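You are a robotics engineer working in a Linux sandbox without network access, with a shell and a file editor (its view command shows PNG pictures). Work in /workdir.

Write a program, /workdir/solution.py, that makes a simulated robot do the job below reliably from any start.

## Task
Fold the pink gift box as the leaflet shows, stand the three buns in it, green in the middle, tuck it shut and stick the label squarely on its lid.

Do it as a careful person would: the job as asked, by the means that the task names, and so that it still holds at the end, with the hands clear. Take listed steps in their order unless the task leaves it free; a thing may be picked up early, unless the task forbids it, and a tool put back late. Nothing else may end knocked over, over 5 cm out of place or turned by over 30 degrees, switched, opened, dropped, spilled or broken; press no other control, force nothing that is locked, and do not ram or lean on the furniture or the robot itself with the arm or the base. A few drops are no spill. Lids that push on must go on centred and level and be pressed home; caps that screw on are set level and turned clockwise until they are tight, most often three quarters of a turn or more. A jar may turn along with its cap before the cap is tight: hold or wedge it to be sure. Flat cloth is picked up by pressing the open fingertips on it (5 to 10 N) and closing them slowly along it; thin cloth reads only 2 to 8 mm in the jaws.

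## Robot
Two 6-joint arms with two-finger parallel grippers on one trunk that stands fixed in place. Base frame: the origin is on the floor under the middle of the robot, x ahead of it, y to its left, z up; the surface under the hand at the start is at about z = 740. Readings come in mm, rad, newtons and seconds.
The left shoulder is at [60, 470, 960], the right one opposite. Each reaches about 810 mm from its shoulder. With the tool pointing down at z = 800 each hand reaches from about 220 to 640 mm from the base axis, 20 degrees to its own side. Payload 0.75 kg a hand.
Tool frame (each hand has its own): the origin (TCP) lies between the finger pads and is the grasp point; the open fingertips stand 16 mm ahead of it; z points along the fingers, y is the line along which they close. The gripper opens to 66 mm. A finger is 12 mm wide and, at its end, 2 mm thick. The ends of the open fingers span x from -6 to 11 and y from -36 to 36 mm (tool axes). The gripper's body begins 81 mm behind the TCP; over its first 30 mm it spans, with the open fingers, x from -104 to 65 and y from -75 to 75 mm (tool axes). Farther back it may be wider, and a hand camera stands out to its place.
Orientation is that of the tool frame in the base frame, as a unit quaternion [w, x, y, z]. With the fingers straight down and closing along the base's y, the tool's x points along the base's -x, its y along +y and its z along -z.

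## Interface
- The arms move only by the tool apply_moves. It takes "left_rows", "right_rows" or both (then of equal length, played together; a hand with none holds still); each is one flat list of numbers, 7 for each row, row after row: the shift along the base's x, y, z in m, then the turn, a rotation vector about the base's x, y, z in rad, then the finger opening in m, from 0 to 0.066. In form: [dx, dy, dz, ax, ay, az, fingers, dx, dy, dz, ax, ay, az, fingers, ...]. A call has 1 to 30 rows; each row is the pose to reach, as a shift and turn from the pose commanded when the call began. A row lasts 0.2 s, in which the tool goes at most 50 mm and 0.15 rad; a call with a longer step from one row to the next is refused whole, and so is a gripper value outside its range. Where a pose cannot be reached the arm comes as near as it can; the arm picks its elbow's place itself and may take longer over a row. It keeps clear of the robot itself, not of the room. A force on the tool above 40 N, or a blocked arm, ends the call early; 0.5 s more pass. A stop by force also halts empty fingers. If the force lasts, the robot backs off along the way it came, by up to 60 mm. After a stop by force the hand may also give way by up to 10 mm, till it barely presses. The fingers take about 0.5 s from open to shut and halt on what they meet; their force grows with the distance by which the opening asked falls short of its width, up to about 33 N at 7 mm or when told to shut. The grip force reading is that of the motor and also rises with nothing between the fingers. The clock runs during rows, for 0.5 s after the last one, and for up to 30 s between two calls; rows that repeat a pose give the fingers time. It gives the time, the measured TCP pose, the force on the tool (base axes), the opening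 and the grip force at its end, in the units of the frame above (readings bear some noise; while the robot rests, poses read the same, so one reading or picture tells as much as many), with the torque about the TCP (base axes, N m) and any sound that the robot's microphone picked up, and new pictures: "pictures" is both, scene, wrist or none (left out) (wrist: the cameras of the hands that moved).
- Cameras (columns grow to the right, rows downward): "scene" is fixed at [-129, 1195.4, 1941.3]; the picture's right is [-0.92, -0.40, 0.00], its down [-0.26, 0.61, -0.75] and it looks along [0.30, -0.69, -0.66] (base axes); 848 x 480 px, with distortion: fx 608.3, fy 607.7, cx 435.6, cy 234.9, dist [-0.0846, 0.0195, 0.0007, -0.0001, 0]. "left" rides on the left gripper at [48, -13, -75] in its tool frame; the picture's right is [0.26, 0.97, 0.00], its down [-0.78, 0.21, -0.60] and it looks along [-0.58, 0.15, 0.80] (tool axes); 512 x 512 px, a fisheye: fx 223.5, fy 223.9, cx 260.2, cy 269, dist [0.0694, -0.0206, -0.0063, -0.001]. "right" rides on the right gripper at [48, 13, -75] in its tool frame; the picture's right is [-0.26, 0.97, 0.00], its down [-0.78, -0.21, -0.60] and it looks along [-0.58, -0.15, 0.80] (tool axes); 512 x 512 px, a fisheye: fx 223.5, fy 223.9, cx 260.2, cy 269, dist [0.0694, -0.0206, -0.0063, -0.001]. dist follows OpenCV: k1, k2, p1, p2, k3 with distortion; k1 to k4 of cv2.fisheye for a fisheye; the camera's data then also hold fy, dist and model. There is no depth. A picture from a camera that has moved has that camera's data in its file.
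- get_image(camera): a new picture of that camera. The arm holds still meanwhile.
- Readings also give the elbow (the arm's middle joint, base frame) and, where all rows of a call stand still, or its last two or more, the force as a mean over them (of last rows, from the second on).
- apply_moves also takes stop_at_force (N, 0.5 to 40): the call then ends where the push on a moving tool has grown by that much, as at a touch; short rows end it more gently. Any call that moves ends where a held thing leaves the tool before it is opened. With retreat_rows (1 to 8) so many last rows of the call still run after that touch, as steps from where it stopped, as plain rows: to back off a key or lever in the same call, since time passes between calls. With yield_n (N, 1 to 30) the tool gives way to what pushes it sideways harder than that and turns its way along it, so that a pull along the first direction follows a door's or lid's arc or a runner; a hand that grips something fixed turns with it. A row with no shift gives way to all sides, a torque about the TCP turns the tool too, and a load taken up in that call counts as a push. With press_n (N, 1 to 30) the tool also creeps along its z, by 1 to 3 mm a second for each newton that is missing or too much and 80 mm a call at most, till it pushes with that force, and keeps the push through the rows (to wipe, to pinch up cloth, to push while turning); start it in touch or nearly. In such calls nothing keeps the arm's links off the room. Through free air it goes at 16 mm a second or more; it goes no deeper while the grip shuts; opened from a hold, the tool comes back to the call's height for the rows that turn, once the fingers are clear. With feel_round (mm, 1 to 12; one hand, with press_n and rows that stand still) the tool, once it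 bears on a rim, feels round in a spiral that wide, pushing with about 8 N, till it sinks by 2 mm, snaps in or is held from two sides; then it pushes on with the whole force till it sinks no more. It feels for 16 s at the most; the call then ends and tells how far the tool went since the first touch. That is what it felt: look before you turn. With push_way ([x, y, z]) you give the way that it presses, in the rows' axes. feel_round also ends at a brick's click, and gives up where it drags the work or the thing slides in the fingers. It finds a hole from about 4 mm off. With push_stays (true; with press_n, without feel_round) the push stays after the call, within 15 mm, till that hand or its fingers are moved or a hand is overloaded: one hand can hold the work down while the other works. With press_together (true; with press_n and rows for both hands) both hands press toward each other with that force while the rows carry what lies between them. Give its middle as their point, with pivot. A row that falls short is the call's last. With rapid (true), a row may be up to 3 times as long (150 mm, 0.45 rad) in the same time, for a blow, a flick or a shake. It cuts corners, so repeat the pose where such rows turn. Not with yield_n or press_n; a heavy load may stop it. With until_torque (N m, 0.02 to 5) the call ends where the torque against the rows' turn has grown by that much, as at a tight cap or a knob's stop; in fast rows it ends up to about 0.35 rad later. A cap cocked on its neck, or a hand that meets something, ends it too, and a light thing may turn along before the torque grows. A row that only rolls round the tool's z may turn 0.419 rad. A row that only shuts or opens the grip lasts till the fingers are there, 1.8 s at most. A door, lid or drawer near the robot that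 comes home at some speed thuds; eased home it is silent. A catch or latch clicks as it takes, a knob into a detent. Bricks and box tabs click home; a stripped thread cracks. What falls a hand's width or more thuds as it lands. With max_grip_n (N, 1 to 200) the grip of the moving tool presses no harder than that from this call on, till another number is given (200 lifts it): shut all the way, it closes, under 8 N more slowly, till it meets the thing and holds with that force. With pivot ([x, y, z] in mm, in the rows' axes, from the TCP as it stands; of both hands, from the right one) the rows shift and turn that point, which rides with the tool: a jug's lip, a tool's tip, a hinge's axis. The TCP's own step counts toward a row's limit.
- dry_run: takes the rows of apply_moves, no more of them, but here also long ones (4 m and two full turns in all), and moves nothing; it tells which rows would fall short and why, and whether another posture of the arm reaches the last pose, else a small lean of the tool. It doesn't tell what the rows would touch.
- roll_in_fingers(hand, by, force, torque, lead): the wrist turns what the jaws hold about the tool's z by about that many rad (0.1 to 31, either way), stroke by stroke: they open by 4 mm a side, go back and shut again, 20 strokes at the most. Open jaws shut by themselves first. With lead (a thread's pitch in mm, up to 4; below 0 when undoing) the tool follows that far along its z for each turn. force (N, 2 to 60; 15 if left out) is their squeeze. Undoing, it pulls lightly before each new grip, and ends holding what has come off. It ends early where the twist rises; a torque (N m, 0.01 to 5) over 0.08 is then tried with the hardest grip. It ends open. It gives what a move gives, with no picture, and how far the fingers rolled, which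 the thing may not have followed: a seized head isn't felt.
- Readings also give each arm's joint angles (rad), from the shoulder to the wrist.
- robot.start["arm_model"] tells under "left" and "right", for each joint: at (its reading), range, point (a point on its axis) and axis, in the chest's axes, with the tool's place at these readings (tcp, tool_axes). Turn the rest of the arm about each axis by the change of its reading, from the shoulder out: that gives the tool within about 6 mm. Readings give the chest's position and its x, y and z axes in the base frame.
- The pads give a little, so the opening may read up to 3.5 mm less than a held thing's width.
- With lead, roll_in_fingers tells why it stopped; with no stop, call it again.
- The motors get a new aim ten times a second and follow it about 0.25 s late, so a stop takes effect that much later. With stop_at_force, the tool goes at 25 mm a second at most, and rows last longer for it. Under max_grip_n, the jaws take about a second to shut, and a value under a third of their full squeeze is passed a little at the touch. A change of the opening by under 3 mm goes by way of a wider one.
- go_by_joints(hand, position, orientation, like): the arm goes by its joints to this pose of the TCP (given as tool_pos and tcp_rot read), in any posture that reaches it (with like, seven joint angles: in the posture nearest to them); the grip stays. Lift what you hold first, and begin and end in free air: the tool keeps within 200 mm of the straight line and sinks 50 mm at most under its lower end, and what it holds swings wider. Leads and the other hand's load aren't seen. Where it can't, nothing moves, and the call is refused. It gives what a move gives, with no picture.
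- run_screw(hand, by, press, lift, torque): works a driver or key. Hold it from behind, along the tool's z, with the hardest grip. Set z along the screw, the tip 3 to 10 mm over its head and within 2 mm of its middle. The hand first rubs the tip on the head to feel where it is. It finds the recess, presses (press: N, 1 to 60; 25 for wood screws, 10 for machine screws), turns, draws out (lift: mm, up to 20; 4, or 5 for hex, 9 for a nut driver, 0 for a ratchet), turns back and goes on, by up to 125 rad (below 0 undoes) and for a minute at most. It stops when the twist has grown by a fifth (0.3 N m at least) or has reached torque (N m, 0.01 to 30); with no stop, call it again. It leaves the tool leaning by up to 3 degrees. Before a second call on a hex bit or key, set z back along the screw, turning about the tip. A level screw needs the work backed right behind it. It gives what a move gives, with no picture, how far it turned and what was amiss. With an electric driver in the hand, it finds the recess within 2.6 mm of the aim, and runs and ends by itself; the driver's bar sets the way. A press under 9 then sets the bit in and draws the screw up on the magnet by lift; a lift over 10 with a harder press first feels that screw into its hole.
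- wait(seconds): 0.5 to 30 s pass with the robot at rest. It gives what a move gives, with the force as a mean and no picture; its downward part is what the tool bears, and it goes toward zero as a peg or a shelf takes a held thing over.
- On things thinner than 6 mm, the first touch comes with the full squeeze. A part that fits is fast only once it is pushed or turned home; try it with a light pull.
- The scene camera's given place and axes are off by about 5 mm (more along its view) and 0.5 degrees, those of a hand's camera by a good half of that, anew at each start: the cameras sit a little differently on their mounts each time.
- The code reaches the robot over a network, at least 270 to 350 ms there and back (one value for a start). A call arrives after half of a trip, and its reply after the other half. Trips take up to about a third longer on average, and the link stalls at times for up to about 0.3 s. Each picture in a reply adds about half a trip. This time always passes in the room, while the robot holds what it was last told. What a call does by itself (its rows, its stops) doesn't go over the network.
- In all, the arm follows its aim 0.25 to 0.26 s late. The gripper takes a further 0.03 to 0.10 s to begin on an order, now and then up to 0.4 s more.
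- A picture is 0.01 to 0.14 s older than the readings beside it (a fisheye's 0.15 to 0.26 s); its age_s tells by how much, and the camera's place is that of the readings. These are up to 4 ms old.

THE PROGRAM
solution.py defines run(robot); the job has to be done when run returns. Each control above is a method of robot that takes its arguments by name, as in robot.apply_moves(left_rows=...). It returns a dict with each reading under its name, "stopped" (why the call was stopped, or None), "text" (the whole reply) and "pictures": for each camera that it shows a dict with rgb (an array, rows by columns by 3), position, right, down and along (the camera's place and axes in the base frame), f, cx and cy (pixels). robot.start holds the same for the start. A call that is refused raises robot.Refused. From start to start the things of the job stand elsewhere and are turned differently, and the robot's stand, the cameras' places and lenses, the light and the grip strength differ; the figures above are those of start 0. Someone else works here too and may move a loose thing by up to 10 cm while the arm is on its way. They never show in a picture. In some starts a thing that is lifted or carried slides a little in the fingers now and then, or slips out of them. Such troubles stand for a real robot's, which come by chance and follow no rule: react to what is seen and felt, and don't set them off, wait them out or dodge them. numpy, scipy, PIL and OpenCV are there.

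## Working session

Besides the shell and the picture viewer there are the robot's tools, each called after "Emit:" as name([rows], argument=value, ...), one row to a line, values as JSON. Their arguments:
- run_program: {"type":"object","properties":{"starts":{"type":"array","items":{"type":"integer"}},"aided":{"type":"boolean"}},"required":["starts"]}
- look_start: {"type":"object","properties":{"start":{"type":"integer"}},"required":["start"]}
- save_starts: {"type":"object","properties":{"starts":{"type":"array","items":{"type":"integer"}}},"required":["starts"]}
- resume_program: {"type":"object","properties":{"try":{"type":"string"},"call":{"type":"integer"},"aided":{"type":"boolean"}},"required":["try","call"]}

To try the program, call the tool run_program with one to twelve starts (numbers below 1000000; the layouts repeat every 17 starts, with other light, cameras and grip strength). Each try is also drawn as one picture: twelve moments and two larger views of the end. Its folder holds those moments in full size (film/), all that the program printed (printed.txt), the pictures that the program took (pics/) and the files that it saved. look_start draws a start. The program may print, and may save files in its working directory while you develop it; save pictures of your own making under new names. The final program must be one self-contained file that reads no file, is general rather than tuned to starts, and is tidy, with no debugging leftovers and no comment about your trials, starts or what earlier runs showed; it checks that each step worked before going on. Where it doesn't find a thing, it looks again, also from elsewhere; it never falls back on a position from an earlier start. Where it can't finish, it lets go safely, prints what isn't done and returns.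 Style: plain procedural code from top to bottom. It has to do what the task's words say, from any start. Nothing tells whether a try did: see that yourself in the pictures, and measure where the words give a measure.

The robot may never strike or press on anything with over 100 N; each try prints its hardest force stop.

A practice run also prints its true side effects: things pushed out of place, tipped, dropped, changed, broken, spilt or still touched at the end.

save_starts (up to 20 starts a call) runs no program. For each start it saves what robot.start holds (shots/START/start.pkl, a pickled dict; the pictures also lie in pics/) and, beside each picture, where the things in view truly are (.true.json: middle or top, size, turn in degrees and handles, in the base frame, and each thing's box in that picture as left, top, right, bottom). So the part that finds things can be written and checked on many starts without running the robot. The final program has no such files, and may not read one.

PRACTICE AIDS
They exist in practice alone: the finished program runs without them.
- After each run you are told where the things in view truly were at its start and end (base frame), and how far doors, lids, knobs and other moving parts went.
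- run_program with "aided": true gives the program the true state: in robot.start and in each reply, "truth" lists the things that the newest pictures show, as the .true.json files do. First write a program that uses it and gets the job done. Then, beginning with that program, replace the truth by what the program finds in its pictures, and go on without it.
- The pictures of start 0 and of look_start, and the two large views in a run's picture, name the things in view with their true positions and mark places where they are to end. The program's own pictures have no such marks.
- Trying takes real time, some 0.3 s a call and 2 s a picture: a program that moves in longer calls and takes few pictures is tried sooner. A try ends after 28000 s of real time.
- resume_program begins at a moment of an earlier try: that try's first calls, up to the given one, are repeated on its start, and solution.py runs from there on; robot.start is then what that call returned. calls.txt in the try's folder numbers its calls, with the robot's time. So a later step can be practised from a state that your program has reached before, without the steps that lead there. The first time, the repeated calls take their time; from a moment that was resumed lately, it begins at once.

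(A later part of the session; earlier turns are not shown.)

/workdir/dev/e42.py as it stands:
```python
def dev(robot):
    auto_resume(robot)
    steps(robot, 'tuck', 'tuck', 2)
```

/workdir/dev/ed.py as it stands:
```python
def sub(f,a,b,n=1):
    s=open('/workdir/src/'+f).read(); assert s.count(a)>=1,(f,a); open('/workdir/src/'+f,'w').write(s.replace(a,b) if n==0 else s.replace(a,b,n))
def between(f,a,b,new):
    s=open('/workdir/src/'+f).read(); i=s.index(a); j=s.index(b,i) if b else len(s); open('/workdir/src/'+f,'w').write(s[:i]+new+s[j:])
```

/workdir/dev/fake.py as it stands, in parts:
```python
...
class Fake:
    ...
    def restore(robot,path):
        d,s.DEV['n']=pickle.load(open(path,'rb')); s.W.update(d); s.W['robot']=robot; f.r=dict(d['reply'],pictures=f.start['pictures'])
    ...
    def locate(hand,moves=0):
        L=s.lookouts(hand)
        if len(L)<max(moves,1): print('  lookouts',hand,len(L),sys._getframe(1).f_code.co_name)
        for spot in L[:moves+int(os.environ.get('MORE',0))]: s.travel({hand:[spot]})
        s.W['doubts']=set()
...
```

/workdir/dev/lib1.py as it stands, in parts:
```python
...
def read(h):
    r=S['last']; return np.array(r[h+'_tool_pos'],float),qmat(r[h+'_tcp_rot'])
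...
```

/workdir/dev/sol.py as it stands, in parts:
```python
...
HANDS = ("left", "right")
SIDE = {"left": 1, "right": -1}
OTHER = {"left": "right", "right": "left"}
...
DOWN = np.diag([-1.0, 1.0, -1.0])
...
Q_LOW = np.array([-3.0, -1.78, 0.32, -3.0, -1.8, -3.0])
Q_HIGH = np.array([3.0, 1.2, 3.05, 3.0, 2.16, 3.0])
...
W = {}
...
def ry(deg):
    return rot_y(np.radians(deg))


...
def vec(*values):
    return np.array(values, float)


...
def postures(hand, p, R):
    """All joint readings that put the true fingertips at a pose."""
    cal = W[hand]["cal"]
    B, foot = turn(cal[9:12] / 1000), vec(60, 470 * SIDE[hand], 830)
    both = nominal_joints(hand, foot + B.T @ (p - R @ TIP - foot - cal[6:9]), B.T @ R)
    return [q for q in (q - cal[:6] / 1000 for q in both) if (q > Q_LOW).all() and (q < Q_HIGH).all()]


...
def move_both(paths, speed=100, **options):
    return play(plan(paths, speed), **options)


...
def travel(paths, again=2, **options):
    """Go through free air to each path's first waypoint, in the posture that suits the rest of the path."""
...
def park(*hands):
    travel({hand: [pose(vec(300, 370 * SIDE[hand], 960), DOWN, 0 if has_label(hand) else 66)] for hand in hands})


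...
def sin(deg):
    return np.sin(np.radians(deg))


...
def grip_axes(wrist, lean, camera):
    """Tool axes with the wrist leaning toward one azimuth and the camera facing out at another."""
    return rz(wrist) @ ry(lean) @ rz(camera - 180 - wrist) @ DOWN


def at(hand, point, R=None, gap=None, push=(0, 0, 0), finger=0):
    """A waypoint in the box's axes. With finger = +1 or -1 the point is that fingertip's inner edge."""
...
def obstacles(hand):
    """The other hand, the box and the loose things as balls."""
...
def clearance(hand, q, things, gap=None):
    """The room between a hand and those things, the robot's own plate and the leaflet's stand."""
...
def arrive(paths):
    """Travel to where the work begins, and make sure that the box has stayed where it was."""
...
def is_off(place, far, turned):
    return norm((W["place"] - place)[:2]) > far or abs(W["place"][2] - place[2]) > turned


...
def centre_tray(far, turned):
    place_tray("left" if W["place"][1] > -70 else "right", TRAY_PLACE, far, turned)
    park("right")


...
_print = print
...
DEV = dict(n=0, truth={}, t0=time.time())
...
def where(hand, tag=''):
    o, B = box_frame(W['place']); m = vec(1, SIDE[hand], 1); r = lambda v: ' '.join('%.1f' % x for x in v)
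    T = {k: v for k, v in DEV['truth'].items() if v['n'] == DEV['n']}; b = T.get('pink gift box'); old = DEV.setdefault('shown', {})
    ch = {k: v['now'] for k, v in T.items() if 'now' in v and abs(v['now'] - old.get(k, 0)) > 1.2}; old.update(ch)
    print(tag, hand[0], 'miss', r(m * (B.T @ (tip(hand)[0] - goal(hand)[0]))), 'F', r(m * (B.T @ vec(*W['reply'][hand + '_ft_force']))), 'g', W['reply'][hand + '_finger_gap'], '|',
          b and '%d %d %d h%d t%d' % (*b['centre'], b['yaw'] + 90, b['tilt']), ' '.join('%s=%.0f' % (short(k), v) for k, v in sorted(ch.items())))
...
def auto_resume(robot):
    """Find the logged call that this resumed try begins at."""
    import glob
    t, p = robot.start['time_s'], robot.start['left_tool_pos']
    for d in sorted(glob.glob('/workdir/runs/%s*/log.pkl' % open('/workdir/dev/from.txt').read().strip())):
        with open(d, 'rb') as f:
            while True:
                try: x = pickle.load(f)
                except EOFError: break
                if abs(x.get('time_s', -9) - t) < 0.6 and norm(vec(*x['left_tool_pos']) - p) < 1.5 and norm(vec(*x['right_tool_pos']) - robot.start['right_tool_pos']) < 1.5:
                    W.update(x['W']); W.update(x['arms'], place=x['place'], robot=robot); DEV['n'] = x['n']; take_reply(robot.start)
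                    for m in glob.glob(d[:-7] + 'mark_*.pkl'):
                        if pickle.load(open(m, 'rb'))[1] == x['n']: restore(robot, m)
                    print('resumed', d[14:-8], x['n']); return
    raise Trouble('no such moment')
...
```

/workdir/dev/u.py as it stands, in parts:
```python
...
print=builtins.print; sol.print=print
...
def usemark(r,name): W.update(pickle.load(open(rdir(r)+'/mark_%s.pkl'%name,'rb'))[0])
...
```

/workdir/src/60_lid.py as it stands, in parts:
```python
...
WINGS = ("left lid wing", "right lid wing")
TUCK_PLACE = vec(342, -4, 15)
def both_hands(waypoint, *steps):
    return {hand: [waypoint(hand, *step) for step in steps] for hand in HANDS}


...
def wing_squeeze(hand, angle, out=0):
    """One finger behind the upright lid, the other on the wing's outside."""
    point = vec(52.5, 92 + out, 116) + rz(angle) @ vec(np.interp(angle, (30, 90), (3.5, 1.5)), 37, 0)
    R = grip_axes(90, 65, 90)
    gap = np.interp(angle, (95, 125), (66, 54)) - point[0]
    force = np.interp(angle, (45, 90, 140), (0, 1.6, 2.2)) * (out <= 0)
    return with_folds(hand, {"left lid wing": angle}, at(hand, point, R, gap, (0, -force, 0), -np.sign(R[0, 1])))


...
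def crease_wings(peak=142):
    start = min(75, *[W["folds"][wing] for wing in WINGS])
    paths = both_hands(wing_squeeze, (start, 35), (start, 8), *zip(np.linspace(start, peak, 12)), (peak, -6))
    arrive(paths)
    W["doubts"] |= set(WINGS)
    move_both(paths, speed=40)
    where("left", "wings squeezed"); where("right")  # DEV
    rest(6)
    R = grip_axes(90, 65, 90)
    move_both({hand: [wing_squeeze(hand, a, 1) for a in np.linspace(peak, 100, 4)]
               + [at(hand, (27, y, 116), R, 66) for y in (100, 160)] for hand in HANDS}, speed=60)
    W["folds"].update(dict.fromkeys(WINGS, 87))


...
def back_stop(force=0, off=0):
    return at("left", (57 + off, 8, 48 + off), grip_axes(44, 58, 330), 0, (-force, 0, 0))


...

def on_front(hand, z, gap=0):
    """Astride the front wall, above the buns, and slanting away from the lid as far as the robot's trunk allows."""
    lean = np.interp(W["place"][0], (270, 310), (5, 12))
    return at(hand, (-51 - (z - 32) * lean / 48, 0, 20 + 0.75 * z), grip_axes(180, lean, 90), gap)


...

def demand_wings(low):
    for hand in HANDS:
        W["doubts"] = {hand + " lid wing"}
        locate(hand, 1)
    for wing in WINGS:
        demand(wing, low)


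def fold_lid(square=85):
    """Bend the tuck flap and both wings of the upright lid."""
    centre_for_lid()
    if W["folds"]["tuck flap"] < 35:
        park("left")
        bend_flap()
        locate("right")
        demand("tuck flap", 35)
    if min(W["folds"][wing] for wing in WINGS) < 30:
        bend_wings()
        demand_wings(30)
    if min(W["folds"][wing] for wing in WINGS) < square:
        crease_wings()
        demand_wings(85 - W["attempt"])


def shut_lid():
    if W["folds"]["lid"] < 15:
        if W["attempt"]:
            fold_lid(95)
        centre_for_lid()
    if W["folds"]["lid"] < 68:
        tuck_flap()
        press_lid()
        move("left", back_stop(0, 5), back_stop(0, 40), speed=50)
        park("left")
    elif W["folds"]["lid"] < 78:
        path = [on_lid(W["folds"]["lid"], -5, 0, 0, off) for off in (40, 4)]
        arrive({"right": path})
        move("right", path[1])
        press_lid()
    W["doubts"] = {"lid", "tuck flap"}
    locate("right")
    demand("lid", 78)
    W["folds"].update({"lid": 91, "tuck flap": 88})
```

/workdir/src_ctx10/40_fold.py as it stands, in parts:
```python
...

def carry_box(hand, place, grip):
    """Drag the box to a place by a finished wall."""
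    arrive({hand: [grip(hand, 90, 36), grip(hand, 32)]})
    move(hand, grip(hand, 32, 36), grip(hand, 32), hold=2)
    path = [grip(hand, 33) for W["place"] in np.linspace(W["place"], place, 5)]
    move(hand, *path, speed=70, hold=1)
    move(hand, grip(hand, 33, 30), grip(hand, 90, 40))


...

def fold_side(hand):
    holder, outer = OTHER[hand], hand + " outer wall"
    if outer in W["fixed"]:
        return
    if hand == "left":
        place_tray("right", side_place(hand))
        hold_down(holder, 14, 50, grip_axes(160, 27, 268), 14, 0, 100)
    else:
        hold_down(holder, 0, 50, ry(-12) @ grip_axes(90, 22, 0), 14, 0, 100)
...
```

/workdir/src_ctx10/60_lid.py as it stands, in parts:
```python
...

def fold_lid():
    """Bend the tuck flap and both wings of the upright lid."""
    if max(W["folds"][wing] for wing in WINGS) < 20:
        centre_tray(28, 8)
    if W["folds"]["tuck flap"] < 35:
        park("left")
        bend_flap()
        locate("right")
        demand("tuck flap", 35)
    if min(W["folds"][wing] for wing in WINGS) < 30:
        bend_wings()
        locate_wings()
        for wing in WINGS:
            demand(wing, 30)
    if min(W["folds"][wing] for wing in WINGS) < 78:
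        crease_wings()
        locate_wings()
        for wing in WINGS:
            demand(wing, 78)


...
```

```bash
cd /workdir && cp src_ctx9/40_fold.py /tmp/old40.py; cat > /tmp/p.py <<'E'
import sys; sys.path.insert(0,'/workdir/dev')
from ed import *
s=open('/tmp/old40.py').read()
between('40_fold.py','def carry_box(','def fold_side(',s[s.index('def carry_box('):s.index('def fold_side(')])
between('60_lid.py','def on_front(','def demand_wings(','''def on_flank(hand, off, force=0):
    return at(hand, (0, 108.5 + off, 42 + off / 2), ry(-12) @ grip_axes(90, 31, 90), 56, (0, -force, 0))


def shift_box(place):
    """Slide the box to a place between both hands."""
    arrive(both_hands(on_flank, (35,), (0,)))
    move_both(both_hands(on_flank, (2,), (0, 3)), speed=50)
    paths = [both_hands(on_flank, (0, 3)) for W["place"] in np.linspace(W["place"], place, 5)]
    move_both({hand: [path[hand][0] for path in paths] for hand in HANDS}, speed=60, hold=1)
    where("left", "shifted"); where("right")  # DEV
    move_both(both_hands(on_flank, (0,), (35,)), speed=50)


def centre_for_lid():
    """Bring the box back to where both hands reach its lid; bent wings bar a grip on the side walls."""
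    if max(W["folds"][wing] for wing in WINGS) < 20:
        centre_tray(28, 8)
        return
    for _ in range(3):
        if is_off(TUCK_PLACE, *((12, 4) if W["attempt"] else (26, 5))):
            shift_box(TUCK_PLACE)
            locate("right", 1)


''')
sub('60_lid.py','''    if W["folds"]["lid"] < 15:
        if W["attempt"]:
            fold_lid(95)
        centre_for_lid()
    if W["folds"]["lid"] < 68:
''','''    if W["folds"]["lid"] < 68:
        W["folds"]["tuck flap"] = np.clip(W["folds"]["tuck flap"], 40, 65)
        if W["attempt"] and W["folds"]["lid"] < 25:
            centre_for_lid()
            crease_wings()
            demand_wings(78)
        centre_for_lid()
''')
sub('60_lid.py','def fold_lid(square=85):','def fold_lid():')
sub('60_lid.py','< square:','< 85:')
sub('60_lid.py','min(75, *[','min(50, *[')
sub('60_lid.py','''    R = grip_axes(90, 65, 90)
    gap = np.interp(angle, (95, 125), (66, 54)) - point[0]
''','''    point[0] -= max(W["folds"]["lid"] - 4, 0) * np.interp(angle, (90, 135), (1, 0))
    R = grip_axes(90, 65, 90)
    gap = min(np.interp(angle, (95, 125), (66, 54)) - point[0], 66)
''')
E
python3 /tmp/p.py; diff <(sed -n '/^def carry_box/,/^def fold_side/p' src/40_fold.py) <(sed -n '/^def carry_box/,/^def fold_side/p' src_ctx10/40_fold.py) | head -5
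cat > dev/e43.py <<'E'
def dev(robot):
    for place, lid, flap, wing in (((360,17,15),0,45,90),((343,-46,21),0,50,74),((295,-21,11),12,60,63),((275,-25,15),0,55,70),((296,135,-2),12,60,63),((420,-70,25),0,45,90),((430,60,5),30,60,90),((340,-100,15),0,45,47)):
        restore(robot, '/workdir/runs/074_start37/mark_lid_349.pkl'); park('left','right')
        W['place'] = vec(*place); W['attempt']=1; W['folds'].update({'lid':lid,'tuck flap':flap,'left lid wing':wing,'right lid wing':wing})
        _print(place)
        try: centre_for_lid(); travel({"left": [back_stop(0, 30), back_stop()]})
        except Trouble as t: _print(t)
E
./b.sh e43.py; python3 dev/fake.py 3 2>&1 | cut -c1-170 | head -60
```

```text
1,5c1,5
< def carry_box(hand, place):
<     """Drag the box to a place by a finished side wall."""
<     arrive({hand: [on_side(hand, 90, 36), on_side(hand, 32)]})
<     move(hand, on_side(hand, 32, 36), on_side(hand, 32), hold=2)
(360, 17, 15)
  352 shift_box:3<centre_for_lid:7 5 rows: l q4 5 (4); l LOW -1 (4 f+); l LWT 1 (4 f+); r ROW -0 (4 f-); r RWT 1 (4 f-); l LFE 3 (4 f-); l LBE 3 (4 f+); r RFE 3 (4 f+); r
  353 shift_box:5<centre_for_lid:7 5 rows: l q4 0 (4); r BW -4 (0 f-); r L -4 (0 f-); r TF -9 (0 cam); r RFE -5 (1 f+); r RBE -4 (0 f-); r RLW -3 (0 f-); r ROW -8 (0 f+);
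  354 shift_box:7<centre_for_lid:7 5 rows: l q4 0 (0); l LFE 3 (0 f-); l LBE 3 (0 f+); l LOW -1 (0 f+); l LWT 1 (0 f+); r RFE 3 (0 f+); r RBE 3 (0 f-); r ROW -0 (0 f-); r
(343, -46, 21)
  351 travel:16<shift_box:2 21 rows: l plate 9 (20 rail)
  352 shift_box:3<centre_for_lid:7 5 rows: l q4 14 (0); l plate 1 (1 rail); l LOW -1 (4 f+); l LWT 1 (4 f+); r ROW -0 (4 f-); r RWT 1 (4 f-); l LFE 3 (4 f-); l LBE 3 (4 f
  353 shift_box:5<centre_for_lid:7 5 rows: l q4 0 (4); l plate 3 (0 rail); l FW -7 (1 f-); l LFE -7 (2 f-); l LLW -15 (0 f+); l LOW -8 (2 f-); l LWT -7 (2 f-); l LIW -7 (
  354 shift_box:7<centre_for_lid:7 5 rows: l q4 0 (0); l LFE 3 (0 f-); l LBE 3 (0 f+); l LOW -1 (0 f+); l LWT 1 (0 f+); r RFE 3 (0 f+); r RBE 3 (0 f-); r ROW -0 (0 f-); r
(295, -21, 11)
the left hand cannot work at [268. 120. 800.]
(275, -25, 15)
  351 travel:16<shift_box:2 21 rows: l plate -14 (20 f-)
  352 shift_box:3<centre_for_lid:7 5 rows: l q4 11 (0); l plate -17 (4 f-); l LOW -1 (4 f+); l LWT 1 (4 f+); r ROW -0 (4 f-); r RWT 1 (4 f-); l LFE 3 (4 f-); l LBE 3 (4 f
the left hand cannot reach [314. 101. 782.]
(296, 135, -2)
  353 shift_box:3<centre_for_lid:7 5 rows: r q4 22 (0); r plate 11 (4 rail); l LLW 1 (4 f+); l LOW -1 (4 f+); l LWT 1 (4 f+); r RLW 1 (4 f-); r ROW -0 (4 f-); r RWT 1 (4 
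  354 shift_box:5<centre_for_lid:7 17 rows: r plate 11 (0 rail); r TF -9 (8 rail); r FW -9 (11 f+); r RLW -15 (12 f-); r L -9 (10 rail); l q4 0 (16); r RWT -9 (13 f+); r 
  355 shift_box:7<centre_for_lid:7 5 rows: l q4 0 (0); l LFE 3 (0 f-); l LBE 3 (0 f+); l LLW 1 (0 f+); l LOW -1 (0 f+); l LWT 1 (0 f+); r RFE 3 (0 f+); r RBE 3 (0 f-); r 
(420, -70, 25)
  352 shift_box:3<centre_for_lid:7 5 rows: l q4 21 (0); l LOW -1 (4 f+); l LWT 1 (4 f+); r ROW -0 (4 f-); r RWT 1 (4 f-); l LFE 3 (4 f-); l LBE 3 (4 f+); r RFE 3 (4 f+); 
  353 shift_box:5<centre_for_lid:7 13 rows: l L -15 (4 f+); l TF -24 (0 cam); l LLW -15 (4 f+); l q4 0 (12); l BW -6 (5 f+); l LWT -8 (8 f-); l LIW -8 (8 f-); l LFE -7 (9
  354 shift_box:7<centre_for_lid:7 5 rows: l q4 0 (0); l LFE 3 (0 f-); l LBE 3 (0 f+); l LOW -1 (0 f+); l LWT 1 (0 f+); r RFE 3 (0 f+); r RBE 3 (0 f-); r ROW -0 (0 f-); r
(430, 60, 5)
  352 shift_box:3<centre_for_lid:7 5 rows: l LOW -1 (4 f+); l LWT 1 (4 f+); r ROW -0 (4 f-); r RWT 1 (4 f-); l LFE 3 (4 f-); l LBE 3 (4 f+); r RFE 3 (4 f+); r RBE 3 (4 f-
the left hand cannot reach [314. 101. 782.]
(340, -100, 15)
  351 travel:16<shift_box:2 20 rows: l plate 11 (19 rail)
  352 shift_box:3<centre_for_lid:7 5 rows: l q4 17 (0); l plate 11 (0 rail); l LLW -7 (4 f+); r RLW -7 (4 f-); l LOW -1 (4 f+); l LWT 1 (4 f+); r ROW -0 (4 f-); r RWT 1 (
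  353 shift_box:5<centre_for_lid:7 13 rows: l q4 0 (12); l FW -8 (6 f-); l LLW -15 (8 f+); l TF -1 (5 rail); l LFE -8 (8 f-); l LWT -9 (8 f-); l LIW -8 (8 f-); l L 2 (7 r
  354 shift_box:7<centre_for_lid:7 5 rows: l q4 0 (0); l LFE 3 (0 f-); l LBE 3 (0 f+); l LLW -7 (0 f+); l LOW -1 (0 f+); l LWT 1 (0 f+); r RFE 3 (0 f+); r RBE 3 (0 f-); r
fake ok 356 calls 143 s [342.  -4.  15.]
```

```bash
cd /workdir/dev && cat > fl.py <<'E'
from u import *
usemark('074_start37','lid_349')
cases=(((342,-4,15),0,45,90),((360,17,15),0,45,90),((343,-46,21),0,50,74),((295,-21,11),12,60,63),((280,-25,15),0,55,70),((310,90,0),12,60,63),((420,-70,25),0,45,90),((430,60,5),30,60,90),((340,-90,15),0,45,47))
for hand in HANDS:
    W[OTHER[hand]]['goal']=postures(OTHER[hand],vec(300,370*SIDE[OTHER[hand]],960),DOWN)[0]; W[hand]['gap']=66
    T=[]
    for place,lid,flap,wing in cases:
        W['place']=vec(*place); W['folds'].update({'lid':lid,'tuck flap':flap,'left lid wing':wing,'right lid wing':wing}); t=obstacles(hand)
        fe=np.array([(x,y,804,12) for x in range(300,580,20) for y in range(-370,-269,20)],float); T.append(np.vstack([t[(t[:,2]>803)|(t[:,3]>3)],fe]))
    res=[]
    for w in range(45,151,15):
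     for lean in range(20,71,8):
      if lean*sin(w)<19: continue
      for cam in range(0,360,30):
       for X in (-20,10):
        sc=[]
        for (place,*_),t in zip(cases,T):
            W['place']=vec(*place); pt=at(hand,(X,107,45),grip_axes(w,lean,cam),0)
            o=[(min(100*(abs(q[4])-0.1),100*min((q-Q_LOW).min(),(Q_HIGH-q).min()),clearance(hand,q,t,0))) for q in postures(hand,pt['p'],pt['R'])]
            sc.append(max(o,default=-50))
            if sc[-1]<-8: break
        else: res.append((round(np.mean(np.minimum(sc,20))+min(sc),1),w,lean,cam,X,np.round(sc).astype(int).tolist()))
    res.sort(reverse=True); print(hand); [print(r) for r in res[:8]]
E
python3 fl.py
```

```text
left
(np.float64(30.0), 60, 68, 270, 10, [24, 24, 19, 13, 18, 13, 24, 17, 14])
(np.float64(30.0), 60, 68, 90, 10, [24, 24, 19, 13, 18, 13, 24, 17, 14])
(np.float64(28.5), 45, 68, 270, -20, [25, 25, 19, 12, 18, 12, 25, 17, 13])
(np.float64(28.5), 45, 68, 90, -20, [25, 25, 19, 12, 18, 12, 25, 17, 13])
(np.float64(26.8), 60, 68, 120, -20, [35, 35, 27, 14, 10, 14, 35, 19, 18])
(np.float64(25.8), 75, 68, 150, 10, [24, 24, 19, 12, 10, 12, 24, 15, 11])
(np.float64(25.6), 60, 68, 240, 10, [22, 22, 17, 10, 15, 10, 22, 18, 11])
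(np.float64(25.6), 60, 68, 60, 10, [22, 22, 17, 10, 15, 10, 22, 18, 11])
right
(np.float64(15.5), 105, 36, 150, -20, [27, 27, 7, 11, 15, 9, 4, 13, 4])
(np.float64(15.0), 105, 28, 150, -20, [10, 10, 11, 6, 12, 6, 10, 7, 10])
(np.float64(14.4), 120, 28, 180, -20, [20, 20, 16, 2, 15, 2, 16, 4, 13])
(np.float64(13.6), 120, 28, 90, -20, [21, 21, 12, 2, 11, 2, 17, 11, 10])
(np.float64(13.6), 120, 28, 0, -20, [20, 20, 16, 2, 14, 2, 16, 4, 7])
(np.float64(13.1), 105, 36, 90, -20, [26, 26, 9, 4, 15, 4, 3, 14, 4])
(np.float64(11.6), 120, 28, 210, -20, [17, 17, 12, 1, 12, 1, 16, 4, 13])
(np.float64(11.6), 120, 28, 30, -20, [17, 17, 12, 1, 12, 1, 16, 4, 13])
```

```bash
cd /workdir && cat > /tmp/p.py <<'E'
import sys; sys.path.insert(0,'/workdir/dev')
from ed import *
sub('60_lid.py','''    return at(hand, (0, 108.5 + off, 42 + off / 2), ry(-12) @ grip_axes(90, 31, 90), 56, (0, -force, 0))
''','''    R = grip_axes(62, 66, 95) if hand == "left" else grip_axes(108, 33, 100)
    return at(hand, (-5, 108 + off, 44 + off / 2), R, 0, (0, -force, 0))
''')
E
python3 /tmp/p.py; ./b.sh e43.py; python3 dev/fake.py 3 2>&1 | sed -E 's/; [lr] [A-Z]+ -?[0-9]+ \([^)]*\)//g' | cut -c1-130 | grep -E "^\(|cannot|q4|plate|feeder|lim|travel"; ./b.sh e42.py
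```

```text
(360, 17, 15)
(343, -46, 21)
(295, -21, 11)
(275, -25, 15)
  351 travel:16<shift_box:2 28 rows: l plate 3 (23 eye)
  352 shift_box:3<centre_for_lid:7 5 rows: l plate -1 (4 rail)
  353 shift_box:5<centre_for_lid:7 9 rows: l plate -1 (0 rail)
(296, 135, -2)
  352 shift_box:3<centre_for_lid:7 5 rows: l bun -10 (4 rail); r plate 4 (3 rail)
  353 shift_box:5<centre_for_lid:7 17 rows: l bun -10 (0 rail); r plate 4 (0 rail)
(420, -70, 25)
(430, 60, 5)
(340, -100, 15)
```

Emit:
resume_program(try="077_start55", call=360, aided=true)

```text
start 55: the program ran to its end; ended at 1168 s after 65 calls; force stops 0; side effects: none; picture: runs/079_start55/film.png
truly, at the start (base frame, mm): pink gift box middle [341.0, 26.0, 741.0], turned -123.0 degrees; purple cased bun middle [258.0, 278.0, 759.0], turned -66.0 degrees; green cased bun middle [381.0, 345.0, 759.0], turned -43.0 degrees; purple cased bun middle [499.0, 321.0, 759.0], turned 49.0 degrees; order label middle [452.0, -350.0, 815.0], turned -93.0 degrees; pink gift box right outer wall middle [268.0, -85.0, 741.0], turned to -0.0 degrees (shut 90.0, open 0.0); pink gift box left inner wall middle [449.0, 190.0, 741.0], turned to -0.0 degrees (shut 90.0, open 0.0); pink gift box right wall top middle [250.0, -112.0, 741.0], turned to -0.0 degrees (shut 90.0, open 0.0); pink gift box right back ear middle [339.0, -120.0, 741.0], turned to 0.0 degrees (shut 90.0, open 0.0); pink gift box right front ear middle [207.0, -33.0, 741.0], turned to -0.0 degrees (shut 90.0, open 0.0); pink gift box right inner wall middle [233.0, -138.0, 741.0], turned to 0.0 degrees (shut 90.0, open 0.0); pink gift box left wall top middle [431.0, 164.0, 741.0], turned to -0.0 degrees (shut 90.0, open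 0.0); pink gift box left front ear middle [342.0, 172.0, 741.0], turned to -0.0 degrees (shut 90.0, open 0.0); pink gift box back wall middle [408.0, -18.0, 741.0], turned to -0.0 degrees (shut 90.0, open 0.0); pink gift box front wall middle [274.0, 70.0, 741.0], turned to 0.0 degrees (shut 90.0, open 0.0); pink gift box left outer wall middle [413.0, 137.0, 741.0], turned to -0.0 degrees (shut 90.0, open 0.0)
truly, at the end (base frame, mm): pink gift box middle [341.0, -4.0, 741.0], turned -75.0 degrees; order label middle [452.0, -350.0, 815.0], turned -93.0 degrees; label feeder middle [500.0, -352.0, 777.0], turned -93.0 degrees; pink gift box left wall top middle [316.0, 93.0, 799.0], turned to 91.3 degrees (shut 90.0, open 0.0); pink gift box right wall top middle [367.0, -101.0, 800.0], turned to 87.4 degrees (shut 90.0, open 0.0); pink gift box right front ear middle [336.0, -109.0, 771.0], turned to 89.4 degrees (shut 90.0, open 0.0); pink gift box left outer wall middle [315.0, 96.0, 771.0], turned to 89.5 degrees (shut 90.0, open 0.0); pink gift box right outer wall middle [367.0, -104.0, 771.0], turned to 89.5 degrees (shut 90.0, open 0.0); pink gift box left inner wall middle [317.0, 89.0, 771.0], turned to 88.0 degrees (shut 90.0, open 0.0); pink gift box left lid wing middle [319.0, 86.0, 776.0], turned to 88.9 degrees (shut 90.0, open 0.0); pink gift box right lid wing middle [365.0, -93.0, 776.0], turned to 91.1 degrees (shut 90.0, open 0.0); pink gift box left front ear middle [285.0, 85.0, 771.0], turned to 89.4 degrees (shut 90.0, open 0.0); pink gift box lid middle [342.0, -4.0, 797.0], turned to 91.3 degrees (shut 90.0, open 0.0); pink gift box front wall middle [289.0, -18.0, 770.0], turned to 84.0 degrees (shut 90.0, open 0.0); pink gift box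 tuck flap middle [294.0, -16.0, 769.0], turned to 88.1 degrees (shut 90.0, open 0.0); pink gift box back wall middle [391.0, 9.0, 771.0], turned to 91.3 degrees (shut 90.0, open 0.0)
truly, parts that move: pink gift box right outer wall turns from 90 (shut) to 0 (open) degrees: -0 at the start, -0 to 90.4 on the way, 89.5 at the end; pink gift box left inner wall turns from 90 (shut) to 0 (open) degrees: -0 at the start, -0 to 95.5 on the way, 88 at the end; pink gift box right wall top turns from 90 (shut) to 0 (open) degrees: -0 at the start, -0 to 87.7 on the way, 87.4 at the end; pink gift box right back ear turns from 90 (shut) to 0 (open) degrees: 0 at the start, 0 to 89.4 on the way, 89.4 at the end; pink gift box right front ear turns from 90 (shut) to 0 (open) degrees: -0 at the start, -0 to 90.1 on the way, 89.4 at the end; pink gift box right inner wall turns from 90 (shut) to 0 (open) degrees: 0 at the start, 0 to 91.9 on the way, 91.9 at the end; pink gift box left wall top turns from 90 (shut) to 0 (open) degrees: -0 at the start, -0 to 92.1 on the way, 91.3 at the end; pink gift box left front ear turns from 90 (shut) to 0 (open) degrees: -0 at the start, -0 to 91.1 on the way, 89.4 at the end
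```

```bash
cd /workdir && grep '^\[' runs/079*/log.txt | cut -c1-150 | head -50
```

```text
[359] resumed 077_start55 359
[363] see a 1 q0.78 [350  -9  15] err [ 1.6 -2.4  0.9] s3.4 LLW=80/74~2 LIW=90/96~2
[364] stop l miss 1.6 -1.7 -1.0 F 2.4 -1.8 0.7 g 0.0 | 355 -8 741 h15 t0 BW=88 FW=83 LFE=89 LIW=96 LLW=74 LOW=90 LWT=84 RBE=89 RLW=80 TF=50
[365] lid down r miss 9.2 -0.3 12.7 F 3.7 -0.6 11.7 g 55.2 | 345 -11 741 h15 t0 BW=91 LIW=87 LLW=72 LWT=92 L=24 RWT=88 TF=98
[365] Trouble: the lid does not come down
[374] see l 1 q0.75 [319 -15  14] err [-1.2 -1.   0.2] s0.7 L=15/11~3 TF=59/58~14 LLW=80/71~3
[376] see l 2 q0.80 [319 -15  14] err [-1.1 -0.9  0.2] s0.7 L=14/11~2 TF=52/58~3 LLW=80/71~2
[378] see a 1 q0.59 [320 -13  14] err [-0.5  1.5  0.7] s2.7 LLW=80/71~2
[380] shifted l miss -4.6 -0.8 0.8 F -2.8 8.1 4.0 g 0.0 | 342 -8 741 h12 t0 LFE=91 L=10 RFE=90 ROW=90
[380]  r miss -0.6 1.0 -2.8 F -4.6 6.5 1.0 g 0.0 | 342 -8 741 h12 t0 
[383] see r 1 q0.81 [335  -5  12] err [0.2 1.3 0.6] s0.6 TF=52/58~3 LLW=80/71~3
[386] wings squeezed l miss -3.4 -1.6 -0.5 F -0.8 5.2 2.1 g 25.1 | 350 -10 741 h12 t0 LFE=89 LLW=148 L=8 RIW=92 RLW=156 TF=58
[386]  r miss -4.6 -5.0 2.0 F -3.3 3.5 2.1 g 25.4 | 350 -10 741 h12 t0 
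[390] see l 1 q0.83 [353 -20  14] err [ 0.5 -2.3 -0.1] s0.7 L=14/8~2 LLW=90/87~2
[392] see r 1 q0.82 [352 -17  14] err [0.2 0.1 0.3] s0.6 RLW=93/91~2
[394] see a 1 q0.49 [353 -15  14] err [0.8 2.7 0.6] s2.9 L=14/8~2
[396] shifted l miss -0.1 0.2 1.0 F 2.3 2.4 -2.1 g 0.0 | 351 -5 741 h14 t0 LFE=91 LLW=87 RLW=91
[396]  r miss -0.6 -0.1 0.0 F -1.1 6.9 2.9 g 0.0 | 351 -5 741 h14 t0 
[399] see r 1 q0.83 [343  -1  15] err [0.4 0.3 0.2] s0.6 L=14/8~2
[402] see a 1 q0.88 [338  -3  14] err [-4.6 -2.1 -0.4] s3.1 
[403] stop l miss -1.3 1.0 -2.5 F 3.2 -1.9 -0.4 g 0.0 | 350 -4 741 h15 t0 LFE=89
[404] lid down r miss -1.3 -0.5 1.6 F 5.6 -3.0 1.9 g 54.2 | 349 -3 741 h15 t0 L=44 TF=76
[405] curl r miss 0.1 0.6 0.8 F -0.4 -2.6 3.8 g 38.8 | 348 -4 741 h15 t0 LLW=88 L=47 TF=119
[405]  l miss -3.2 -0.3 0.1 F 4.9 -2.6 -0.9 g 0.0 | 348 -4 741 h15 t0 
[406] curl r miss 6.7 1.8 6.3 F -2.8 -0.5 9.1 g 43.1 | 348 -4 741 h15 t0 L=56 TF=125
[406]  l miss -3.2 -0.6 0.1 F 5.5 -2.0 -0.4 g 0.0 | 348 -4 741 h15 t0 
[408] apply_moves {'stopped': 'stopped in row 3 (right hand): the held thing left the tool; the commanded pose is now the measured one', 'stopped in r
[409] shut r miss -0.4 -0.3 -2.5 F 0.9 -2.0 8.5 g 42.8 | 341 -4 741 h15 t0 L=91 TF=88
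[415] see r 1 q0.87 [331  -3  15] err [-2.6 -1.   0.1] s1.8 L=83/91~3 TF=89/88~14
[417] see r 2 q0.86 [333  -3  15] err [-0.1 -0.3  0.3] s0.7 L=83/91~2 TF=87/88~1
[417] MARK tuck call 417 t 1151.5 real 145
[424] final l miss -2.5 -0.2 2.0 F -1.3 0.3 -0.3 g 66.0 | 341 -4 741 h15 t0 FW=84 LFE=89 LIW=88 LLW=89 LOW=90 LWT=91 L=91 RFE=89 RLW=91 ROW=90 RWT=87 
[424] real 154
```

```bash
cd /workdir; python3 dev/build.py /tmp/tidy.py; wc -l /tmp/tidy.py; awk 'length>120' /tmp/tidy.py | wc -l; awk 'length>125 {print FILENAME": "FNR": "length}' src/[1-7]*.py | head -0; grep -n "print(" /tmp/tidy.py | cut -c1-140; sed -n '/^# -* \(seeing\|cameras\|pictures\|see\)/,/the box as hinged panels/p' /tmp/tidy.py | head -240
```

```text
2134 lines; undefined set() unused set() long 12
2134 /tmp/tidy.py
21
2048:                print("The label lies %.0f mm and %.0f degrees off its place." % (off, abs(found[1])))
2108:            print("Trouble:", trouble)
2129:            print("Not done:", "; ".join(name for name, _ in STEPS[k:]))
2134:        print("The hands may not be clear:", trouble)
# ---------------------------------------------------------------- cameras

def hand_camera(hand, q, cal=None):
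    """True place and axes (right, down, along) of a hand's camera."""
    cal = W[hand]["cal"] if cal is None else cal
    p, R = tip_pose(hand, q, cal)
    place, axes = W[hand]["mount"]
    return p + R @ (place + cal[12:15]), R @ turn(cal[15:18] / 1000) @ axes


def given_camera(picture):
    axes = np.array([picture["right"], picture["down"], picture["along"]], float).T
    return vec(*picture["position"]), turn(turn_of(axes))


def note_cameras():
    """Note where the cameras sit, and take their colour cast from the pink of the card."""
    start = W["robot"].start
    for hand in HANDS:
        p, R = tip(hand)
        place, axes = given_camera(start["pictures"][hand])
        W[hand]["mount"] = R.T @ (place - p), R.T @ axes
    W["scene"] = given_camera(start["pictures"]["scene"])
    W["balance"] = dict.fromkeys(start["pictures"], np.float32(1))
    for camera in start["pictures"]:
        view = view_of(camera, start)
        card = view["smooth"][(view["pink"] > 0.05) & (view["smooth"][..., 0] > 110)]
        if camera in HANDS and len(card) > 1500:
            tint = np.median(card, 0) / (1.38, 1, 1)
            W["balance"][camera] = np.float32(tint[1] / tint)


def view_of(camera, reply):
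    """A picture with its camera's pose and the channels that the searches use."""
    view = dict(reply["pictures"][camera], camera=camera)
    view["joints"] = {hand: read_joints(reply, hand) for hand in HANDS}
    view["gaps"] = {hand: reply[hand + "_finger_gap"] for hand in HANDS}
    view["at"], view["axes"] = W["scene"] if camera == "scene" else hand_camera(camera, view["joints"][camera])
    rgb = view["smooth"] = cv2.GaussianBlur(np.asarray(view["rgb"], np.float32), (0, 0), 0.6) * W["balance"][camera]
    view["pink"] = rgb @ np.float32([0.65, -1, 0.35]) / (rgb[..., 0] + rgb[..., 1] + 20)
    return view


def look(camera):
    reply = W["robot"].get_image(camera=camera)
    if "left_tool_pos" in reply:
        take_reply(reply)
    return view_of(camera, dict(W["reply"], pictures=reply["pictures"]))


def to_pixels(view, c):
    """Pixels of points given in the camera's axes."""
    d = view["dist"]
    if view["model"] == "fisheye":
        r = np.hypot(c[..., 0], c[..., 1]) + 1e-9
        t = np.arctan2(r, c[..., 2])
        t2 = np.minimum(t * t, 2.0)
        k = t * (1 + t2 * (d[0] + t2 * (d[1] + t2 * (d[2] + t2 * d[3])))) / r
        x, y = k * c[..., 0], k * c[..., 1]
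    else:
        depth = np.maximum(c[..., 2], 1)
        a, b = c[..., 0] / depth, c[..., 1] / depth
        r2 = np.minimum(a * a + b * b, 1.5)
        k = 1 + r2 * (d[0] + r2 * (d[1] + r2 * d[4]))
        x = a * k + 2 * d[2] * a * b + d[3] * (r2 + 2 * a * a)
        y = b * k + d[2] * (r2 + 2 * b * b) + 2 * d[3] * a * b
    return np.stack([view["f"] * x + view["cx"], view["fy"] * y + view["cy"]], -1)


def project(view, points):
    return to_pixels(view, (points - view["at"]) @ view["axes"])


def sample(image, pixels):
    """Values of an image at a two-dimensional array of pixels; zero outside it."""
    pixels = pixels.astype(np.float32)
    return cv2.remap(image, pixels[..., 0], pixels[..., 1], cv2.INTER_LINEAR)


def level_grid(x0, x1, y0, y1, z, step):
    x, y = np.meshgrid(np.arange(x0, x1, step), np.arange(y0, y1, step), indexing="ij")
    return np.stack([x, y, np.full(x.shape, float(z))], -1)


def solve(residuals, x, scale=None, rounds=3, plain=0):
    """Gauss-Newton steps; all but the last `plain` residuals count less beyond `scale`."""
    for _ in range(rounds):
        r = residuals(x)
        J = np.array([(residuals(x + d) - r) / 0.01 for d in np.eye(len(x)) * 0.01]).T
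        weight = np.ones(len(r)) if scale is None else 1 / (1 + (r / scale) ** 2)
        weight[len(r) - plain:] = 1
        information = J.T @ (J * weight[:, None]) + np.eye(len(x)) * 1e-9
        x = x - np.linalg.solve(information, J.T @ (r * weight))
    return x, residuals(x), information


# ---------------------------------------------------------------- the flat blank as a calibration target

# Box axes: x toward the lid, y to the left, origin on the table under the middle of the floor.
CARD = 2.9
HALF_OUTLINE = np.array([
    (-110, 10.5), (-110, 101), (-108, 101), (-106, 123), (-92, 147.7), (-58.5, 147.7), (-55, 144),
    (-53.3, 147), (-53.3, 162.2), (-49, 162.2), (-49, 168.5), (-46, 224.2), (-10, 224.2), (-9, 227), (0, 227),
    (9, 227), (10, 224.2), (46, 224.2), (49, 168.5), (49, 162.2), (53.3, 162.2), (53.3, 147), (55, 144),
    (58.5, 147.7), (92, 147.7), (106, 123), (107, 111), (114, 104), (119.5, 112), (131, 125.5),
    (154.5, 141.3), (185, 141.3), (202.3, 93.2), (209, 93.2), (209, 87.8), (239, 87.8), (246, 86.5),
    (253, 82), (258, 75), (260, 66), (260, 0)], float)


def outline_samples():
    points, normals = [], []
    for a, b in zip(HALF_OUTLINE[:-1], HALF_OUTLINE[1:]):
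        length, way = norm(b - a), unit(b - a)
        for t in np.arange(3, length - 2.9, 4) if length >= 10 else ():
            for s in (1, -1):
                points.append((a[0] + way[0] * t, s * (a[1] + way[1] * t), CARD))
                normals.append((-way[1], s * way[0], 0))
    return np.array(points), np.array(normals)


def box_frame(place):
    """Origin and axes for a place (x, y, heading in degrees)."""
    return vec(place[0], place[1], TABLE), rz(place[2])


def search_blank(view):
    """The place at which the blank's shape best covers the pink in a view."""
    step = 5
    pink = sample(view["pink"], project(view, level_grid(-100, 850, -550, 550, TABLE, step)))
    evidence = ((pink > 0.05).astype(np.float32) - (pink < -0.05))
    outline = np.r_[HALF_OUTLINE, HALF_OUTLINE[::-1] * (1, -1)]
    best = (-np.inf, None)
    for heading in range(-72, 73, 3):
        shape = np.zeros((121, 121), np.float32)
        corners = (outline @ rz(heading)[:2, :2].T)[:, ::-1] / step + 60
        cv2.fillPoly(shape, [np.round(corners * 16).astype(np.int32)], 1.0, shift=4)
        shape = 2 * shape - cv2.dilate(shape, np.ones((9, 9)))
        _, score, _, (column, row) = cv2.minMaxLoc(cv2.matchTemplate(evidence, shape, cv2.TM_CCORR))
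        if score > best[0]:
            best = (score, vec(-100 + (row + 60) * step, -550 + (column + 60) * step, heading))
    return best[1]


def peak(profiles, allowed):
    """Per row: the place (in samples, refined) and the height of the highest allowed value."""
    rows = np.arange(len(profiles))
    k = np.clip((profiles * allowed).argmax(1), 1, profiles.shape[1] - 2)
    before, top, after = profiles[rows, k - 1], profiles[rows, k], profiles[rows, k + 1]
    fine = np.clip(0.5 * (before - after) / np.minimum(before - 2 * top + after, -1e-6), -1, 1)
    return k + fine, top * allowed[rows, k]


def camera_over_blank(view, place):
    """The camera's pose in the blank's axes, from the blank's outline; None if that does not fit."""
    points, normals = outline_samples()
    origin, B = box_frame(place)
    at, axes = B.T @ (view["at"] - origin), B.T @ view["axes"]
    red = view["smooth"][..., 0] - 0.5 * view["smooth"][..., 1]
    for reach in (24, 16, 10, 6, 4, 3):
        pixels = to_pixels(view, (points - at) @ axes)
        along = to_pixels(view, (points + np.cross(normals, UP) - at) @ axes) - pixels
        across = unit(np.c_[along[:, 1], -along[:, 0]])
        across *= np.sign(((to_pixels(view, (points + normals - at) @ axes) - pixels) * across).sum(1))[:, None]
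        lines = pixels[:, None] + across[:, None] * np.arange(-reach - 3, reach + 3.1, 0.5)[:, None]
        pink, level = sample(view["pink"], lines), sample(red, lines)
        k, height = peak(level[:, 4:-8] - level[:, 8:-4], (pink[:, :-12] > 0.035) & (pink[:, 12:] < -0.04))
        good = height > 8
        if good.sum() < 90:
            return None
        found = (pixels + across * (k / 2 - reach)[:, None])[good]
        x, misses, information = solve(
            lambda x: ((to_pixels(view, (points[good] - at - x[:3]) @ (turn(x[3:] / 200) @ axes)) - found)
                       * across[good]).sum(1), np.zeros(6), max(0.5, reach / 6))
        at, axes = at + x[:3], turn(x[3:] / 200) @ axes
    if np.median(np.abs(misses)) > 0.45:
        return None
    return at, axes, np.linalg.inv(information)


def fit_arms(sights, place):
    """Find both arms' errors and the blank's place from the cameras' poses over the blank."""
    spread = vec(20, 15, 15, 60, 40, 40, 5, 5, 5, 10, 10, 10, 3, 3, 3, 5, 5, 5)
    weights = [np.linalg.inv(np.linalg.cholesky(fit[2] + np.eye(6) * 0.3 ** 2)) for _, fit in sights]

    def residuals(x):
        origin, B = box_frame(x[36:])
        out = []
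        for (view, (at, axes, _)), weight in zip(sights, weights):
            hand = view["camera"]
            p, R = hand_camera(hand, view["joints"][hand], x[:18] if hand == "left" else x[18:36])
            M = B.T @ R @ axes.T
            out.append(weight @ np.r_[B.T @ (p - origin) - at, 100 * (M - M.T)[[2, 0, 1], [1, 2, 0]]])
        return np.concatenate(out + [x[:36] / np.tile(spread, 2)])

    x, misses, _ = solve(residuals, np.r_[W["left"]["cal"], W["right"]["cal"], place], rounds=2)
    x, misses, _ = solve(residuals, x, scale=3, rounds=2, plain=36)
    W["left"]["cal"], W["right"]["cal"] = x[:18], x[18:36]
    return x[36:], norm(misses[:-36].reshape(-1, 6))


def has_label(hand):
    return hand == "right" and W["label"] == "in hand"


def park(*hands):
    travel({hand: [pose(vec(300, 370 * SIDE[hand], 960), DOWN, 0 if has_label(hand) else 66)] for hand in hands})


def calibrate():
    """Look at the blank from several postures; this tells the arms' errors and the blank's place."""
    place = search_blank(view_of("scene", W["robot"].start))
    postures = [((370, 170, 950), 70, 10, 0), ((430, 170, 900), 130, 30, -20), ((270, 160, 900), 20, 35, 10),
                ((330, 130, 860), 60, 35, 80), ((420, 150, 880), 95, 25, 160), ((330, 150, 870), 60, 20, -90),
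                ((400, 130, 860), 60, 0, -20)]
    sights = []
    for (x, y, z), heading, lean, roll in postures:
        reply = travel({hand: [pose(vec(x, SIDE[hand] * y, z), aim(-SIDE[hand] * heading, lean, SIDE[hand] * roll), 66)]
                        for hand in HANDS}, hold=2, pictures="wrist")
        for hand in HANDS:
            view = view_of(hand, reply)
            fit = camera_over_blank(view, place) or camera_over_blank(view, search_blank(view))
            if fit:
                sights.append((view, fit))
        place, misses = fit_arms(sights, place)
    W["place"] = place


# ---------------------------------------------------------------- the box as hinged panels
# ---------------------------------------------------------------- seeing the box at any stage of folding
# A state is the box's place (x, y, heading) followed by the angles of all hinges.

NAMES = list(PANELS)
PARENT = [0] + [NAMES.index(PANELS[name][0]) for name in NAMES[1:]]
HINGE_POINT = np.array([PANELS[name][1] for name in NAMES])
HINGE_AXIS = np.array([UP] + [np.cross(PANELS[name][2], UP) for name in NAMES[1:]])


def map_panels():
    """Which panels each hinge carries, and which square millimetres of the blank each panel covers."""
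    carries, covers = np.eye(len(NAMES), dtype=bool), np.zeros((len(NAMES), 540, 540), np.uint8)
```

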